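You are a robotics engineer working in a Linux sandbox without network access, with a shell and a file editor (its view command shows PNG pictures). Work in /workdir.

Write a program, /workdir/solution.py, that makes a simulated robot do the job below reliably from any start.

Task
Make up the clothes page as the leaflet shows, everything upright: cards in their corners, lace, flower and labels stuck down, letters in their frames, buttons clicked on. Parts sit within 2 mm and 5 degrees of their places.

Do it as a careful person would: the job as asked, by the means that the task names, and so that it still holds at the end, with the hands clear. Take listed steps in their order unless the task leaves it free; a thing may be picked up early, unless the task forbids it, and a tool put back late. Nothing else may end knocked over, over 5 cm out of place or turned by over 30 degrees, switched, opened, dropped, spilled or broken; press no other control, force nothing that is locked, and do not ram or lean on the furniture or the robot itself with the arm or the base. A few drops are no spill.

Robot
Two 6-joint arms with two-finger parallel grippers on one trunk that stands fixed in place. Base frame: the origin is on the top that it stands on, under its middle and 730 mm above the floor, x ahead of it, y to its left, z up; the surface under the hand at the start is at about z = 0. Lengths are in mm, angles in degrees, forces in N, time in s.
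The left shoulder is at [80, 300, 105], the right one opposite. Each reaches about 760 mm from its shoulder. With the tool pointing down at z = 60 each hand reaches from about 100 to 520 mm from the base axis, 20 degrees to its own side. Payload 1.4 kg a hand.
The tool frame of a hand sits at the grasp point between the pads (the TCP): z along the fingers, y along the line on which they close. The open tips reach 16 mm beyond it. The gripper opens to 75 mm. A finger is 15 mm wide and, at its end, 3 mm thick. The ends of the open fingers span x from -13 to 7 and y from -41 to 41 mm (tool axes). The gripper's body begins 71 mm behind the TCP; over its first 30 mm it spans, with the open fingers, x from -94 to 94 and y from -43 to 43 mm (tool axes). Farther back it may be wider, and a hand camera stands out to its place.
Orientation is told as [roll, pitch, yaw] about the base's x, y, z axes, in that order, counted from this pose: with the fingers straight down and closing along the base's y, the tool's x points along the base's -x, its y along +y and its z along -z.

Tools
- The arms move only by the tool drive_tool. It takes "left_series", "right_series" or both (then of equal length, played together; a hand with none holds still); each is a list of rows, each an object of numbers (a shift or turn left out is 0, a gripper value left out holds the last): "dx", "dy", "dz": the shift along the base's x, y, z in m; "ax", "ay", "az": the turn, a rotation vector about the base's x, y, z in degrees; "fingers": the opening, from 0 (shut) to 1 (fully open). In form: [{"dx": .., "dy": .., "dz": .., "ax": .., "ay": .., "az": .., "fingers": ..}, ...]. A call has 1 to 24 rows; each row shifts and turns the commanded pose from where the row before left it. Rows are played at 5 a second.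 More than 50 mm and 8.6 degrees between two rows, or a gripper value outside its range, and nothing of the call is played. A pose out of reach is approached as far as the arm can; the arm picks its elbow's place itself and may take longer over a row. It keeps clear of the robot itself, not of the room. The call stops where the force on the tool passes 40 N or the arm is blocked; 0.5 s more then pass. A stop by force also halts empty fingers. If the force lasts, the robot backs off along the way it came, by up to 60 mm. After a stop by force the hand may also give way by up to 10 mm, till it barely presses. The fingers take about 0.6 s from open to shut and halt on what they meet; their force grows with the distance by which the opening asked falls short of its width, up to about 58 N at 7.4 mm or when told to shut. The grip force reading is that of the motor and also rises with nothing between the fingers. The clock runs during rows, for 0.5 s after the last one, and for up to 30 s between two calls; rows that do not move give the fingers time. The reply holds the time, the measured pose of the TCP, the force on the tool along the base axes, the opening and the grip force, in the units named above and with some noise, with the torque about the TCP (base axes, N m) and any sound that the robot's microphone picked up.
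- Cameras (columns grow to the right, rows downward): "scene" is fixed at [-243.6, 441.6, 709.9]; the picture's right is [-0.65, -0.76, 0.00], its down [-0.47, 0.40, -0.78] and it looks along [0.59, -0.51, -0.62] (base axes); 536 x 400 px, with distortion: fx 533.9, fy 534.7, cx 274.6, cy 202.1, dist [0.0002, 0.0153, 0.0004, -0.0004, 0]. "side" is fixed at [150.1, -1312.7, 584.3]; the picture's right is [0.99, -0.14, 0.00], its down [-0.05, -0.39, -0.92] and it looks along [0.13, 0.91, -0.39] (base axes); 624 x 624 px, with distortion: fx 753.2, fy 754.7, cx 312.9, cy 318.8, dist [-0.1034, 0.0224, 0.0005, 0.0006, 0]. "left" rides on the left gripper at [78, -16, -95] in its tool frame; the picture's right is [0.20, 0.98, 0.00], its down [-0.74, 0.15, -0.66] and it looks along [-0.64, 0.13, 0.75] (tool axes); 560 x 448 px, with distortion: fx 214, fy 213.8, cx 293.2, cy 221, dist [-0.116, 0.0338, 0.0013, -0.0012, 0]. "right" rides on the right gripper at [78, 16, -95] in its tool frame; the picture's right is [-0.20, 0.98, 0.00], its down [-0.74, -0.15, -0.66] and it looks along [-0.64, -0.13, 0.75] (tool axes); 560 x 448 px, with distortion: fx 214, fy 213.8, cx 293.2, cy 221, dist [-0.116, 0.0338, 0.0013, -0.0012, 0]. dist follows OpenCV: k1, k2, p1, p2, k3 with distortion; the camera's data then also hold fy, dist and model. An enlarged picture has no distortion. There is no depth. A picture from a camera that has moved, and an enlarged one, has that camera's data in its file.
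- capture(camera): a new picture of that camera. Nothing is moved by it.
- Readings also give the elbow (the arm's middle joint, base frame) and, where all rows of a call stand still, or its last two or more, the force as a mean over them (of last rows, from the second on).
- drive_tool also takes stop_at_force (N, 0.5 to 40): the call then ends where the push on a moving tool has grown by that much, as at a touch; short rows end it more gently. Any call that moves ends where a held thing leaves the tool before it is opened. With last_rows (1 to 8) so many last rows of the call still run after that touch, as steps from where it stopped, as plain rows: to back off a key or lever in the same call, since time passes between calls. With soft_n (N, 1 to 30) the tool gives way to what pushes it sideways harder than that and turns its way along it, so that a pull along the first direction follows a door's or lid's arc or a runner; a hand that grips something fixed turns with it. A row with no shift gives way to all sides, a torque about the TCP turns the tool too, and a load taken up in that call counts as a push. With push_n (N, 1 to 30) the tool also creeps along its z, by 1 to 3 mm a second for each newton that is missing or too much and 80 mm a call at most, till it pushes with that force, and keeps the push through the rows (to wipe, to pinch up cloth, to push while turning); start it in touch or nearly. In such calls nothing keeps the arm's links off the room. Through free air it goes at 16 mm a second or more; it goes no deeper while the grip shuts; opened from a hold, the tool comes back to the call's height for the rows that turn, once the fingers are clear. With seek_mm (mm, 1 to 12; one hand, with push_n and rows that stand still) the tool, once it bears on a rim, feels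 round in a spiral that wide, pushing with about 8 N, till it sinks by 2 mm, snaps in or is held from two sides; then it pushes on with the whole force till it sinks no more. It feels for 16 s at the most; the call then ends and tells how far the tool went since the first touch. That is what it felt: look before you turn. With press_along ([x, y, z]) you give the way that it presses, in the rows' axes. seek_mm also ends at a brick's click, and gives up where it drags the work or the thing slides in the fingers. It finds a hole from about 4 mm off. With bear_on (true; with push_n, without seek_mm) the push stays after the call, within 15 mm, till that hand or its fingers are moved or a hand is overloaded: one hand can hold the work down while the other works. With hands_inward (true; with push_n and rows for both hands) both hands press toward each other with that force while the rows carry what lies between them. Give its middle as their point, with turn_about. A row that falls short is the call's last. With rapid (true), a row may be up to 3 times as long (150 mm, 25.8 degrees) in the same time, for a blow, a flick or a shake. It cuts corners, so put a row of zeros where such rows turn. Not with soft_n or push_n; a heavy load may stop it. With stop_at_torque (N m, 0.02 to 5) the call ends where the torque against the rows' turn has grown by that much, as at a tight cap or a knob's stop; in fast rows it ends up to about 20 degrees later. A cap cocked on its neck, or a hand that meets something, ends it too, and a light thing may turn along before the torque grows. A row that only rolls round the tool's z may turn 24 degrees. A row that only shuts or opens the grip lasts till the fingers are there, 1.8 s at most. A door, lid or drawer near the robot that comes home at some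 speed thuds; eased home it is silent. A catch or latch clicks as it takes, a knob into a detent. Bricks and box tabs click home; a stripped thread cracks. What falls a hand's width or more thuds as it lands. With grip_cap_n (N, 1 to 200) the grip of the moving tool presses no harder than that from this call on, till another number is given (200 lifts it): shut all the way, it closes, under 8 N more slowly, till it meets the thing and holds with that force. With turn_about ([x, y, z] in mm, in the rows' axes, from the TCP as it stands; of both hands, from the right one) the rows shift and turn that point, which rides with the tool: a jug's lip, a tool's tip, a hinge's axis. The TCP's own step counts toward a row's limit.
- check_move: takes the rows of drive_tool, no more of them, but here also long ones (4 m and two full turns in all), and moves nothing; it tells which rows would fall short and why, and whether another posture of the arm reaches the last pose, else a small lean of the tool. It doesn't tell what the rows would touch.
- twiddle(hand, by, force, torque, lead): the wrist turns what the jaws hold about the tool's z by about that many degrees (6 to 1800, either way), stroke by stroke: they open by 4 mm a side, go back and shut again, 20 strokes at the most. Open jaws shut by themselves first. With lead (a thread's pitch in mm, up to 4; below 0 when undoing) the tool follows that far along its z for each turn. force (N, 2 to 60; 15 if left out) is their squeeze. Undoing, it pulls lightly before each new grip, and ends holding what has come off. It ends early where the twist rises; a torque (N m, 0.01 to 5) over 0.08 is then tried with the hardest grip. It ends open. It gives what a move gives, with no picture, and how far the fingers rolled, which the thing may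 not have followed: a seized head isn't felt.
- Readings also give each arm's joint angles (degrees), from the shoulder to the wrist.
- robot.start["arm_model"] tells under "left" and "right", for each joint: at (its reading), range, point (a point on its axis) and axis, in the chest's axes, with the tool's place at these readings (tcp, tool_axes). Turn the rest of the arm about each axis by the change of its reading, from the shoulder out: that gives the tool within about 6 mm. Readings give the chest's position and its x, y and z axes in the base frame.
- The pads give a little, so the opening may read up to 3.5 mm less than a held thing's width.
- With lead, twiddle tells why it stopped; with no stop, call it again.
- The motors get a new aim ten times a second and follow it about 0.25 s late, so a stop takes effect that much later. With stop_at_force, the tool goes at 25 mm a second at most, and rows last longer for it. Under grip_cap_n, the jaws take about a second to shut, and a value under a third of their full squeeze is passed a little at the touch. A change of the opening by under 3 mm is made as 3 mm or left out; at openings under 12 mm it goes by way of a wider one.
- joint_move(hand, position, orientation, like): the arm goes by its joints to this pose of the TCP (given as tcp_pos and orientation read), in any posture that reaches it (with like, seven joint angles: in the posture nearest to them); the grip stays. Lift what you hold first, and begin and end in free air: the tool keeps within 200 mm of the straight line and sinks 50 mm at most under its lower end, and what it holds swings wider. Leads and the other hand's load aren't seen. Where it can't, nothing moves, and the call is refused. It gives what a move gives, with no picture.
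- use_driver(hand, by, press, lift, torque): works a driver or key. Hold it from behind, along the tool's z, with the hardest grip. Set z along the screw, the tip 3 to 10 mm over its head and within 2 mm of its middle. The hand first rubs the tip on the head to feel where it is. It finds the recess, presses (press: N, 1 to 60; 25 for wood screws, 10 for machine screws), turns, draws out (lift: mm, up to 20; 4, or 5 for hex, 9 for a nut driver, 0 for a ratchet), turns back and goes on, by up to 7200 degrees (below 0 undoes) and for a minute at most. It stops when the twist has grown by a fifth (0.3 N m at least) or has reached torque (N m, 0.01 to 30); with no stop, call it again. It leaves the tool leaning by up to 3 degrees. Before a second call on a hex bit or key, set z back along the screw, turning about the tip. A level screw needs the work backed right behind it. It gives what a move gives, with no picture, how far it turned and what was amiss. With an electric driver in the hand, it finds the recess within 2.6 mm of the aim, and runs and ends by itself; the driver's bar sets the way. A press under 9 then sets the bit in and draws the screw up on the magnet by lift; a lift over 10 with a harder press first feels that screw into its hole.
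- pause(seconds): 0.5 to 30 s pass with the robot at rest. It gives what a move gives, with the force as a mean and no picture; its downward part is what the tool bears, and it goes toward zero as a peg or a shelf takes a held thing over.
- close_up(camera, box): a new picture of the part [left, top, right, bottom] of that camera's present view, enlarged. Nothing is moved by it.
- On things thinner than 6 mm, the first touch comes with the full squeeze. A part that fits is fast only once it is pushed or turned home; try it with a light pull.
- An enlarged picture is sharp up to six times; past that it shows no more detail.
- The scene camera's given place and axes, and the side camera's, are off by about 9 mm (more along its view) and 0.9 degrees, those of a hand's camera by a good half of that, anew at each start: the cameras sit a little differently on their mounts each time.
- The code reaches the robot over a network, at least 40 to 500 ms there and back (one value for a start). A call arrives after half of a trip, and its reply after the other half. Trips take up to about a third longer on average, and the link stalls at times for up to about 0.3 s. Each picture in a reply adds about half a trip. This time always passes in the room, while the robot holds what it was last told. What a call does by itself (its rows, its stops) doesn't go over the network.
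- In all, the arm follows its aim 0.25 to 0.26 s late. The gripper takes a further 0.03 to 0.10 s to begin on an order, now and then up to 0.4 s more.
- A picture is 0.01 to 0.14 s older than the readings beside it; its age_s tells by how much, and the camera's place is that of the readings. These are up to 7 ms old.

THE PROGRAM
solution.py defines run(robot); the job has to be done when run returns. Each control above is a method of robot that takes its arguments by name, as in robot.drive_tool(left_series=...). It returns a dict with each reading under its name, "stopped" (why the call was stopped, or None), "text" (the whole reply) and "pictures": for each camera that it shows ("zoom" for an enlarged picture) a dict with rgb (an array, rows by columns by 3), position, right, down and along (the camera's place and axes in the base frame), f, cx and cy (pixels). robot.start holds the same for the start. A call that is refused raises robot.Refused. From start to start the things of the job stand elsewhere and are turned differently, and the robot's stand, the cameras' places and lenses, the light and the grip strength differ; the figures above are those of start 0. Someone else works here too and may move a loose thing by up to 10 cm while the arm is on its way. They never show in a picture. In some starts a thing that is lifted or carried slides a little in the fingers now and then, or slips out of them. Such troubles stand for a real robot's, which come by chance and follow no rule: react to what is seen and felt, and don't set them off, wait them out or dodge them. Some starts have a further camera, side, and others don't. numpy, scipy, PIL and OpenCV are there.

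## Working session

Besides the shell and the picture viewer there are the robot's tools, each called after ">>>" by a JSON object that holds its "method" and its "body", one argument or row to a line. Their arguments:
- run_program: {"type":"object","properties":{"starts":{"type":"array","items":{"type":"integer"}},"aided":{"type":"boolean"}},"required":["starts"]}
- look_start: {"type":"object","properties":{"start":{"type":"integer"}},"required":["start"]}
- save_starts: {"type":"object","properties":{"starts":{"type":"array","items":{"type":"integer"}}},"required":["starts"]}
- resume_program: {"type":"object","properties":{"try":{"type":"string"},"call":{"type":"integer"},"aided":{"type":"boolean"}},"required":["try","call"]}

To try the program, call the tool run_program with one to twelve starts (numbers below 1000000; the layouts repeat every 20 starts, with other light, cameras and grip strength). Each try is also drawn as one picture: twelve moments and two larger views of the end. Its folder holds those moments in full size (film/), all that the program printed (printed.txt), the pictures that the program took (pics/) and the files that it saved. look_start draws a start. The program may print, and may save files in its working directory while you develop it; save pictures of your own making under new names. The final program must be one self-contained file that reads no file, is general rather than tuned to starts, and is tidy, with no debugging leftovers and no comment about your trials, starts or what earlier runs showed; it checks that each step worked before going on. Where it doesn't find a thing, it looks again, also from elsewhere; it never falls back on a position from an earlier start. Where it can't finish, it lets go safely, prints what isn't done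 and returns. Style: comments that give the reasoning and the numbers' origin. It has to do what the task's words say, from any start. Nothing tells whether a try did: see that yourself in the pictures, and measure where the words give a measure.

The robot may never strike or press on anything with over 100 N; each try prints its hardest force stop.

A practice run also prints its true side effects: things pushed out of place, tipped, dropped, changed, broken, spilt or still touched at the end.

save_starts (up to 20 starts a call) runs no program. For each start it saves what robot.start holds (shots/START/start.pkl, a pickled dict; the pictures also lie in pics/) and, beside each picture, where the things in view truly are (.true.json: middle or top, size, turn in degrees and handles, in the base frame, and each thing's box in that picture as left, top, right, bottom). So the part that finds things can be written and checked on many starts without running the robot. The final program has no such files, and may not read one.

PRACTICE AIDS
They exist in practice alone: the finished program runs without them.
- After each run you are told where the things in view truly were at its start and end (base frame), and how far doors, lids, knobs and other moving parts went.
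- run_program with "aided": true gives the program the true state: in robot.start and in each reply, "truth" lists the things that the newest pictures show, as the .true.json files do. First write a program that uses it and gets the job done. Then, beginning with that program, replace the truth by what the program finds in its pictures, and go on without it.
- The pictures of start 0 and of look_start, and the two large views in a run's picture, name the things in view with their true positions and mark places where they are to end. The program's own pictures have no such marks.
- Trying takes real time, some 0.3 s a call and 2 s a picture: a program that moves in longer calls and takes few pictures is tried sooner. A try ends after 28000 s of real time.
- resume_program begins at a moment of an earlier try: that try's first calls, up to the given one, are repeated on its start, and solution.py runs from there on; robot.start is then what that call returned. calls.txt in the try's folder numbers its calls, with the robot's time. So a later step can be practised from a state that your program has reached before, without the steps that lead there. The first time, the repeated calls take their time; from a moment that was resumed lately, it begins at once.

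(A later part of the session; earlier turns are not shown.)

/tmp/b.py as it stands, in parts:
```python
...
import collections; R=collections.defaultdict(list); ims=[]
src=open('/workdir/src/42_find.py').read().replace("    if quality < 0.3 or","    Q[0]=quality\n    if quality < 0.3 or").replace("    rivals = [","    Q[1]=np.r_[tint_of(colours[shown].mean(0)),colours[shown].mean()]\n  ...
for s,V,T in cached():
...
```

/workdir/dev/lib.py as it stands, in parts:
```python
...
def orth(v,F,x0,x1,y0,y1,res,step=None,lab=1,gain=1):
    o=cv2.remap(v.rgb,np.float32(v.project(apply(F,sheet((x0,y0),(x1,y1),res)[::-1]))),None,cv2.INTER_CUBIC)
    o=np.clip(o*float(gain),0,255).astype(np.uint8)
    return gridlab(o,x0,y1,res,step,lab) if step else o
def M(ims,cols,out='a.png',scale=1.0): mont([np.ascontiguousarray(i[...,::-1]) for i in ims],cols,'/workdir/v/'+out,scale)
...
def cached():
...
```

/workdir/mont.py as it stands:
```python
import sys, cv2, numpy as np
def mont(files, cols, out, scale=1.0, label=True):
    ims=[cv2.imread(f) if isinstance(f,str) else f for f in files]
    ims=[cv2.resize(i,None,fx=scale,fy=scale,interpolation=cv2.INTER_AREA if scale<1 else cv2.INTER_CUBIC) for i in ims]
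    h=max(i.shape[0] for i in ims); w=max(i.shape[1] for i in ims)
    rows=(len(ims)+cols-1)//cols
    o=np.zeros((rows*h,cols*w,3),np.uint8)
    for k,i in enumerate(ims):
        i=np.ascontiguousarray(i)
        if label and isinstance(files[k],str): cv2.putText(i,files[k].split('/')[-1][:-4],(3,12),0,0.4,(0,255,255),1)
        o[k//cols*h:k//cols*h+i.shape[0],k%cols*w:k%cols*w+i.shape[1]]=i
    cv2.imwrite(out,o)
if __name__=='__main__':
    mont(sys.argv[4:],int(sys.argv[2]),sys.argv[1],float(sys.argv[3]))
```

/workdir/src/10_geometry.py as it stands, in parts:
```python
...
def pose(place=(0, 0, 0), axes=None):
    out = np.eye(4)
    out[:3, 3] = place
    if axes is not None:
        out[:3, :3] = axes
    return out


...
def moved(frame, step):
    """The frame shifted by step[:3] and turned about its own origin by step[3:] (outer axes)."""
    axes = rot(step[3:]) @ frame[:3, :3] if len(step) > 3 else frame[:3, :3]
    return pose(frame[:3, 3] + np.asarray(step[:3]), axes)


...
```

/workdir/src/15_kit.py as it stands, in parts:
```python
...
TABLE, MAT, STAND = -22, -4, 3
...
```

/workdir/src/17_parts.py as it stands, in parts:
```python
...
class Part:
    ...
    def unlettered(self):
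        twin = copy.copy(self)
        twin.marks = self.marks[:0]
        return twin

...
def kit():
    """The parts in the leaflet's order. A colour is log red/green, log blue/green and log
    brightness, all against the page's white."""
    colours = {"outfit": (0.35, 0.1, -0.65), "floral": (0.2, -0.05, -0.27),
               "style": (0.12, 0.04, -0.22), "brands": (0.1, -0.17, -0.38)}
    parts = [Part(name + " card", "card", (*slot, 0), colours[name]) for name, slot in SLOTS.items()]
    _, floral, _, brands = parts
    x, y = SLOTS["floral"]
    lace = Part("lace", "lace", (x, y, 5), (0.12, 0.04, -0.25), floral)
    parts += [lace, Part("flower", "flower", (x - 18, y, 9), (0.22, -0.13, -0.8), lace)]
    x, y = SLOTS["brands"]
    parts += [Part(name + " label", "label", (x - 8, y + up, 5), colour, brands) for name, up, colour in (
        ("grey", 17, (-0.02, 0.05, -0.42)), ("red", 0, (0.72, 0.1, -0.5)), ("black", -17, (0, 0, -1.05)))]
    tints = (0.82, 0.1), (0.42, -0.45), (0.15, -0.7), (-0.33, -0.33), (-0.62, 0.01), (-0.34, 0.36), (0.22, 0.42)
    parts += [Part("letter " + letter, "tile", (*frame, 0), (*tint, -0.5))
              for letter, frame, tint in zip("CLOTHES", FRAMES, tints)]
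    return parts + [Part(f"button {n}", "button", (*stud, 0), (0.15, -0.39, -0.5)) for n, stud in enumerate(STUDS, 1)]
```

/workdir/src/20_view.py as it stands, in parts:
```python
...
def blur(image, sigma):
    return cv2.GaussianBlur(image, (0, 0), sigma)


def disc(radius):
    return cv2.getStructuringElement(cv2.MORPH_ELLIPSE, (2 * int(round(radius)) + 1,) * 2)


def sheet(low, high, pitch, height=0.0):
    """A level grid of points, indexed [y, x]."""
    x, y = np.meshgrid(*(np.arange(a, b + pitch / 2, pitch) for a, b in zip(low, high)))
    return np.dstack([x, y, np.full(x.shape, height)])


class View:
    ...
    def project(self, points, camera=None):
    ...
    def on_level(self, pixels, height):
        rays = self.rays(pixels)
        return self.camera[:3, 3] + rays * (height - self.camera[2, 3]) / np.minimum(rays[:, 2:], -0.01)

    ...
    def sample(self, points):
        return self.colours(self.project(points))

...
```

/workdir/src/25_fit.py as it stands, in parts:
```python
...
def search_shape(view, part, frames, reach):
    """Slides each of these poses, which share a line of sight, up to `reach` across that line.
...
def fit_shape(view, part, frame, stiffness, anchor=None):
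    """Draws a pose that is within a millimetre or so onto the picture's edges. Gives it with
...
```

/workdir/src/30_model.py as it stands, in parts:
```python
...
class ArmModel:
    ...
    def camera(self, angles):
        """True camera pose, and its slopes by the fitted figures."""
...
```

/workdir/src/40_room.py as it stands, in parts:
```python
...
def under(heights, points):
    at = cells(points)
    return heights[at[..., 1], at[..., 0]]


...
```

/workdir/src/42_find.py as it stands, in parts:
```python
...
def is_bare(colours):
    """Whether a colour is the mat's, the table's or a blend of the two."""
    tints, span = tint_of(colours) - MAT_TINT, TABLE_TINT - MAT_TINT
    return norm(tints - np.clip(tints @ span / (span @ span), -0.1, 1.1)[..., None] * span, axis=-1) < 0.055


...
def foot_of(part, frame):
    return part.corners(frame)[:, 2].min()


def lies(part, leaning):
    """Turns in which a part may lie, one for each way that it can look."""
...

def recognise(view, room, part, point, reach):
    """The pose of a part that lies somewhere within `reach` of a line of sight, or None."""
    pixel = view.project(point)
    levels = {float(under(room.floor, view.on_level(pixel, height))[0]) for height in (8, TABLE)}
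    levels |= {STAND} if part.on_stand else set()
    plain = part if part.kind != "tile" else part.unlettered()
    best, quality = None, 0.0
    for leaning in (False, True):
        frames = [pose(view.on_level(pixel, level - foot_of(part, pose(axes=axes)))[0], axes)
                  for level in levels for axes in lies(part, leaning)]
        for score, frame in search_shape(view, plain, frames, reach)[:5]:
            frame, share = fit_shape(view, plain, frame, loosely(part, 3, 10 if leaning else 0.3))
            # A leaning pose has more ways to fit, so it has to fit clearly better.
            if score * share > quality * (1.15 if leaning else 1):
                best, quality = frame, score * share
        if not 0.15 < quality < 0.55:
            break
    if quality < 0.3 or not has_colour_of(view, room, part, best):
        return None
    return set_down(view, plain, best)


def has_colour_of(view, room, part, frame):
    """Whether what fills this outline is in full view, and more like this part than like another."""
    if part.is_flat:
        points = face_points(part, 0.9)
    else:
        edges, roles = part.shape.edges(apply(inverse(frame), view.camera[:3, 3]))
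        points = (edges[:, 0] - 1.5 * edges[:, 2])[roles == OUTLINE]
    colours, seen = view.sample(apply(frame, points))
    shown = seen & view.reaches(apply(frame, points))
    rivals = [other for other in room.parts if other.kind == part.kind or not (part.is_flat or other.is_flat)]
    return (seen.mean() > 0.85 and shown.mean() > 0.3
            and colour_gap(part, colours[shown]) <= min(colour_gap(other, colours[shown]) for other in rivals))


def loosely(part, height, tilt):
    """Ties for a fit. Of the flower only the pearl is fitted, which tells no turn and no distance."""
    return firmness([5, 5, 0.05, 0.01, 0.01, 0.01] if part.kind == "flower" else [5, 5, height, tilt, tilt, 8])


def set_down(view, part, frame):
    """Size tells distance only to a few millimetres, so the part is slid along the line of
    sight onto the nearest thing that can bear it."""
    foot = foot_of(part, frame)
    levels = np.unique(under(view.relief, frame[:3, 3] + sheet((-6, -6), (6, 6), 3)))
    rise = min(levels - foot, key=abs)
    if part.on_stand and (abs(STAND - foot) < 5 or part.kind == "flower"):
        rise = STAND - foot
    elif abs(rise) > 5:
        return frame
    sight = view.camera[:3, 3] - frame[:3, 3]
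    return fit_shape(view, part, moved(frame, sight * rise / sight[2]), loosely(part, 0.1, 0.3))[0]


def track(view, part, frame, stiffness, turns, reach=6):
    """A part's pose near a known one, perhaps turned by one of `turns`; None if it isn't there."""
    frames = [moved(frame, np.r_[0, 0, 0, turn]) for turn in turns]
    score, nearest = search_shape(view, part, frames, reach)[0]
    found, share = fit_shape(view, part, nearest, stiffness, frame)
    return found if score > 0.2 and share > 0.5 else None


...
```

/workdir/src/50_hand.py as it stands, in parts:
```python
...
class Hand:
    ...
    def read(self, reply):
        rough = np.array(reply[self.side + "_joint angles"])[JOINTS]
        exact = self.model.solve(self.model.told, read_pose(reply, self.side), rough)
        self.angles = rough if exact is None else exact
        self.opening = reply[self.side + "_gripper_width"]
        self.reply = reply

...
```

View /workdir/start0/pics/000_scene.png

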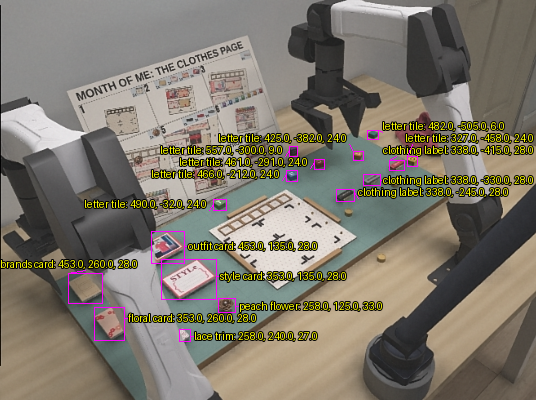

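View /workdir/start0/pics/000_side.png

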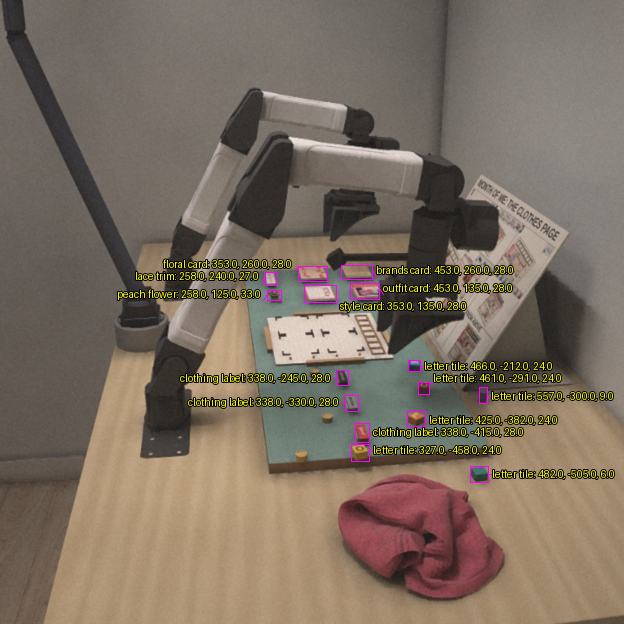

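```bash
cd /workdir && python - <<'E'
import re
p='src/17_parts.py'; s=open(p).read()
s=s.replace('''{"outfit": (0.35, 0.1, -0.65), "floral": (0.2, -0.05, -0.27),
               "style": (0.12, 0.04, -0.22), "brands": (0.1, -0.17, -0.38)}''','''{"outfit": (0.25, 0.09, -0.63), "floral": (0.23, -0.04, -0.31),
               "style": (0.05, 0.03, -0.2), "brands": (0.1, -0.16, -0.37)}''')
s=s.replace("(0.12, 0.04, -0.25), floral","(0.07, 0.03, -0.22), floral").replace("(0.22, -0.13, -0.8)","(0.21, -0.135, -0.9)")
s=s.replace("(-0.02, 0.05, -0.42)","(-0.02, 0.05, -0.46)").replace("(0.72, 0.1, -0.5)","(0.73, 0.1, -0.67)").replace("(0, 0, -1.05)","(0, 0, -1.0)")
s=s.replace("(*tint, -0.5))","(*tint, -0.8))").replace("(0.15, -0.39, -0.5)","(0.14, -0.36, -0.55)")
open(p,'w').write(s)
p='src/42_find.py'; s=open(p).read()
a=s.index("def recognise"); b=s.index("def has_colour_of")
s=s[:a]+'''def recognise(view, room, part, point, reach):
    """The pose of a part that lies somewhere within `reach` of a line of sight, or None."""
    pixel = view.project(point)
    ground = np.concatenate([view.on_level(pixel, height) for height in (8, TABLE)])
    levels = {STAND} if part.on_stand else set(under(room.floor, ground).tolist())
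    uneven = np.ptp(under(view.relief, ground.mean(axis=0) + sheet((-1, -1), (1, 1), 0.2) * (reach + part.size[0] / 2)))
    plain = part if part.kind != "tile" else part.unlettered()
    best, quality = None, 0.0
    for leaning in (False, True):
        frames = [pose(view.on_level(pixel, level - foot_of(part, pose(axes=axes)))[0], axes)
                  for level in levels for axes in lies(part, leaning)]
        ties = loosely(part, 0.5 if part.on_stand else 3, 10 if leaning else 0.3)
        for score, frame in search_shape(view, plain, frames, reach)[:5]:
            if part.on_stand:
                frame = slid(view, frame, STAND - foot_of(part, frame))
            frame, share = fit_shape(view, plain, frame, ties)
            # A leaning pose has more ways to fit, so it has to fit clearly better.
            if score * share > quality * (1.25 if leaning else 1):
                best, quality = frame, score * share
        if part.on_stand or not uneven or not 0.15 < quality < 0.55:
            break
    if quality < 0.35 or not has_colour_of(view, room, part, best):
        return None
    return set_down(view, plain, best)


'''+s[b:]
a=s.index("def set_down"); b=s.index("def track")
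s=s[:a]+'''def slid(view, frame, rise):
    """The frame slid along its line of sight till it is that much higher."""
    sight = view.camera[:3, 3] - frame[:3, 3]
    return moved(frame, sight * rise / sight[2])


def set_down(view, part, frame):
    """Size tells distance only to a few millimetres, so the part is slid along the line of
    sight onto the nearest thing that can bear it."""
    levels = np.unique(STAND if part.on_stand else under(view.relief, frame[:3, 3] + sheet((-6, -6), (6, 6), 3)))
    rise = min(levels - foot_of(part, frame), key=abs)
    return frame if abs(rise) > 5 else fit_shape(view, part, slid(view, frame, rise), loosely(part, 0.1, 0.3))[0]


'''+s[b:]
open(p,'w').write(s)
E
sed -i 's/quality < 0.3 or/quality < 0.35 or/g' /tmp/b.py; timeout 500 python /tmp/b.py; cp v/a.png v/b.png; timeout 300 python /tmp/a.py | cut -c1-260
```

```text
rej 1 far letter C [np.float64(0.5379672646522522), array([ 0.52, -0.  , -1.21], dtype=float32)]
rej 1 near letter T [np.float64(0.06799580492079257), array([ 0.62,  0.04, -1.08], dtype=float32)]
rej 1 far flower [0.0, array([ 0.03,  0.03, -0.19], dtype=float32)]
rej 2 far letter T [np.float64(0.6627479791641235), array([-0.29, -0.26, -1.06], dtype=float32)]
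rej 2 far flower [0.0, array([ 0.01,  0.03, -0.04], dtype=float32)]
rej 6 far letter S [np.float64(0.5886199636892839), array([ 0.22,  0.43, -0.39], dtype=float32)]
rej 9 near letter T [np.float64(0.016528690718114376), array([ 0.62,  0.01, -1.01], dtype=float32)]
rej 9 far flower [0.0, array([ 0.02,  0.02, -0.13], dtype=float32)]
rej 12 far letter S [0.0, array([ 0.37, -0.39, -0.77], dtype=float32)]
rej 12 far flower [0.0, array([ 0.03,  0.01, -0.15], dtype=float32)]
rej 14 near letter L [np.float64(0.4292018711566925), array([ 0.12, -0.62, -0.57], dtype=float32)]
rej 16 far letter T [np.float64(0.11051311157643795), array([-0.62,  0.01, -0.82], dtype=float32)]
black label    18 [0.6  0.6  0.61] [-0.  0. -1.] [0.   0.01 0.07]
brands card    18 [0.41 0.62 0.71] [ 0.1  -0.16 -0.37] [0.   0.01 0.07]
button         27 [0.41 0.42 0.43] [ 0.12 -0.32 -0.62] [0.02 0.04 0.13]
floral card    18 [0.72 0.75 0.78] [ 0.24 -0.04 -0.32] [0.01 0.01 0.11]
flower         14 [0.53 0.53 0.56] [ 0.19 -0.14 -0.93] [0.03 0.02 0.11]
grey label     18 [0.53 0.55 0.57] [-0.02  0.05 -0.47] [0.   0.01 0.07]
lace           18 [0.52 0.53 0.55] [ 0.07  0.03 -0.21] [0.01 0.01 0.14]
letter C       17 [0.54 0.68 0.68] [ 0.67  0.05 -0.94] [0.06 0.03 0.09]
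letter E       18 [0.69 0.69 0.78] [-0.3   0.3  -0.87] [0.03 0.03 0.15]
letter H       18 [0.6  0.68 0.7 ] [-0.52 -0.   -0.95] [0.04 0.01 0.08]
letter L       16 [0.64 0.7  0.73] [ 0.37 -0.37 -0.82] [0.01 0.03 0.09]
letter O       16 [0.77 0.8  0.84] [ 0.13 -0.63 -0.62] [0.02 0.04 0.07]
letter S       16 [0.55 0.65 0.66] [ 0.15  0.33 -0.77] [0.02 0.04 0.09]
letter T       17 [0.66 0.7  0.71] [-0.31 -0.28 -0.85] [0.01 0.01 0.11]
outfit card    18 [0.41 0.47 0.49] [ 0.23  0.09 -0.62] [0.01 0.01 0.09]
red label      18 [0.53 0.67 0.67] [ 0.74  0.1  -0.69] [0.02 0.01 0.06]
style card     18 [0.46 0.46 0.49] [ 0.03  0.03 -0.21] [0.02 0.01 0.07]
1 1 ['floral card', 'style card', 'brands card', 'flower', 'black label', 'letter C', 'letter T'] O?(300,144) S?(261,128) grey?(264,0) blac?(264,0) C?(339,4) S?(261,130) blac?(168,2) O?(296,152) H?(354,90) S?(262,129) lace?(-208,29) styl?(-208,20) flor?(-208,2
2 2 ['floral card', 'style card', 'flower', 'letter T'] C?(246,182) S?(248,122) grey?(264,0) blac?(264,0) C?(339,4) S?(248,124) grey?(262,2) grey?(257,2) C?(335,8) O?(233,-122) O?(338,146) letter L:[ 0. -0.  0.] t90/90 False T?(179,40) S?(246,123) letter C:[-2
6 1 ['outfit card', 'floral card', 'style card', 'brands card', 'letter S'] H?(308,140) S?(280,62) grey?(264,0) blac?(264,0) C?(339,4) S?(280,64) O?(268,-55) O?(328,-154) red ?(342,4) grey?(258,2) C?(335,9) O?(220,-84) L?(324,92) S?(280,63) H?(312,138) C?(539,
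7 1 ['outfit card', 'floral card', 'style card', 'brands card', 'black label', 'letter L', 'letter H'] O?(292,136) E?(-16,125) S?(243,158) grey?(264,0) blac?(264,0) C?(339,4) blac?(170,2) O?(288,142) C?(515,-45) H?(324,184) L?(407,98) flow?(522,80) outf?(-209,
9 1 ['outfit card', 'floral card', 'style card', 'brands card', 'flower', 'black label'] O?(274,48) E?(-45,162) S?(230,65) grey?(264,0) blac?(264,0) O?(276,52) C?(339,4) O?(252,-62) C?(335,9) O?(208,-158) O?(252,-60) blac?(168,0) H?(334,165) outf?(-206,120) fl
12 1 ['floral card', 'style card', 'brands card', 'flower', 'letter L', 'letter O'] grey?(267,0) blac?(267,0) O?(255,77) T?(-30,125) E?(-104,138) grey?(264,0) blac?(264,0) O?(252,80) C?(339,4) O?(339,-76) O?(300,-148) red ?(346,8) grey?(258,3) C?(335,10) O?(19
14 1 ['floral card', 'style card', 'brands card', 'letter L', 'letter S'] T?(-40,132) grey?(264,0) blac?(264,0) C?(339,4) O?(298,-174) O?(249,-128) grey?(258,2) O?(250,-128) O?(336,166) S?(407,118) lace?(-209,29) styl?(-208,20) flor?(-208,20) lace?(-314,-80) f
16 1 ['floral card', 'brands card', 'flower', 'letter C', 'letter S'] O?(270,116) grey?(264,0) blac?(264,0) O?(270,119) C?(339,4) H?(282,54) O?(310,-171) grey?(258,3) C?(335,9) O?(226,-106) O?(263,122) S?(426,90) C?(408,110) outfit card:[-4.  1. -0.] t1/0 True
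18 2 ['style card', 'brands card', 'letter L'] S?(273,184) E?(-22,132) grey?(264,0) blac?(264,0) C?(339,4) L?(334,58) grey?(258,2) C?(335,8) H?(324,100) L?(338,64) letter S:[-1.  1.  0.] t90/90 False L?(338,62) styl?(-209,20) flor?(-209,20) lace?(-314,-79) flo
```

View /workdir/v/a.png

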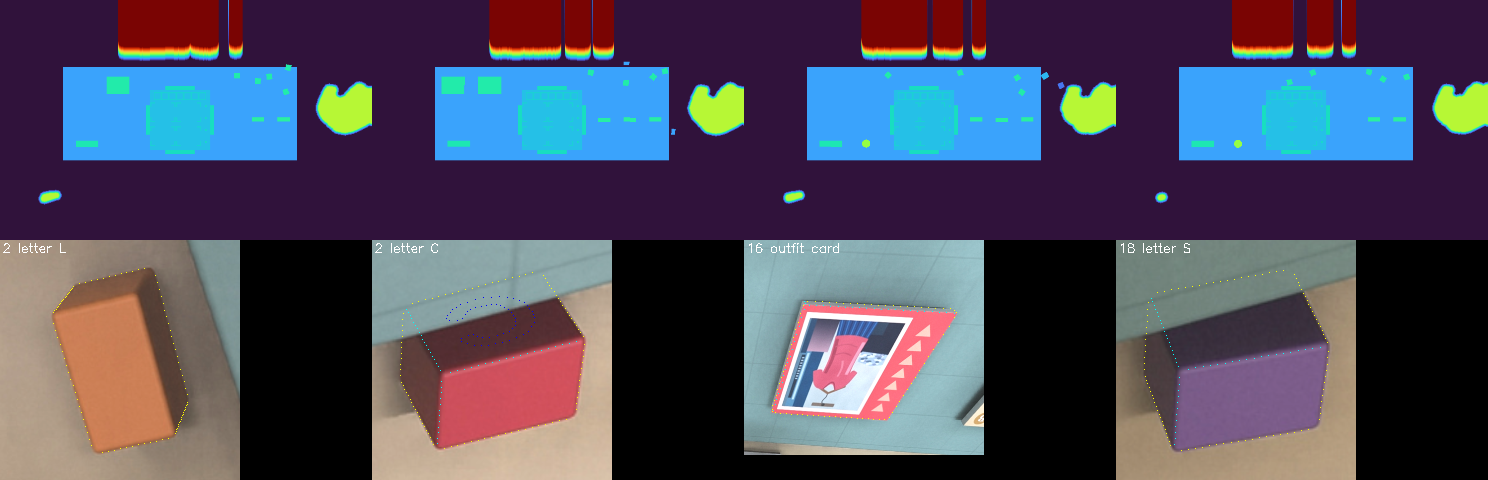

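```bash
cd /workdir && cat > /tmp/c.py <<'E'
exec(open('/workdir/dev/lib.py').read())
ims=[]
for s,V,T in cached():
    if s not in (1,6,12): continue
    for v in V:
        if v.e['tag'] in (('survey',0),('survey',5)) and v.e['side']=='right':
            o=orth(v,pose((0,0,TABLE)),40,400,140,340,.8,50,1,1.3)
            c,seen=v.sample(sheet((40,140),(400,340),.8,TABLE)[::-1]); 
            if o.shape[:2]==seen.shape: o[~seen]//=2; e=cv2.morphologyEx(np.uint8(is_bare(blur(c,2))),cv2.MORPH_GRADIENT,disc(1))>0; o[e]=(255,0,0)
            ims.append(o)
M(ims,2)
E
timeout 200 python /tmp/c.py
```

```text
(no output)
```

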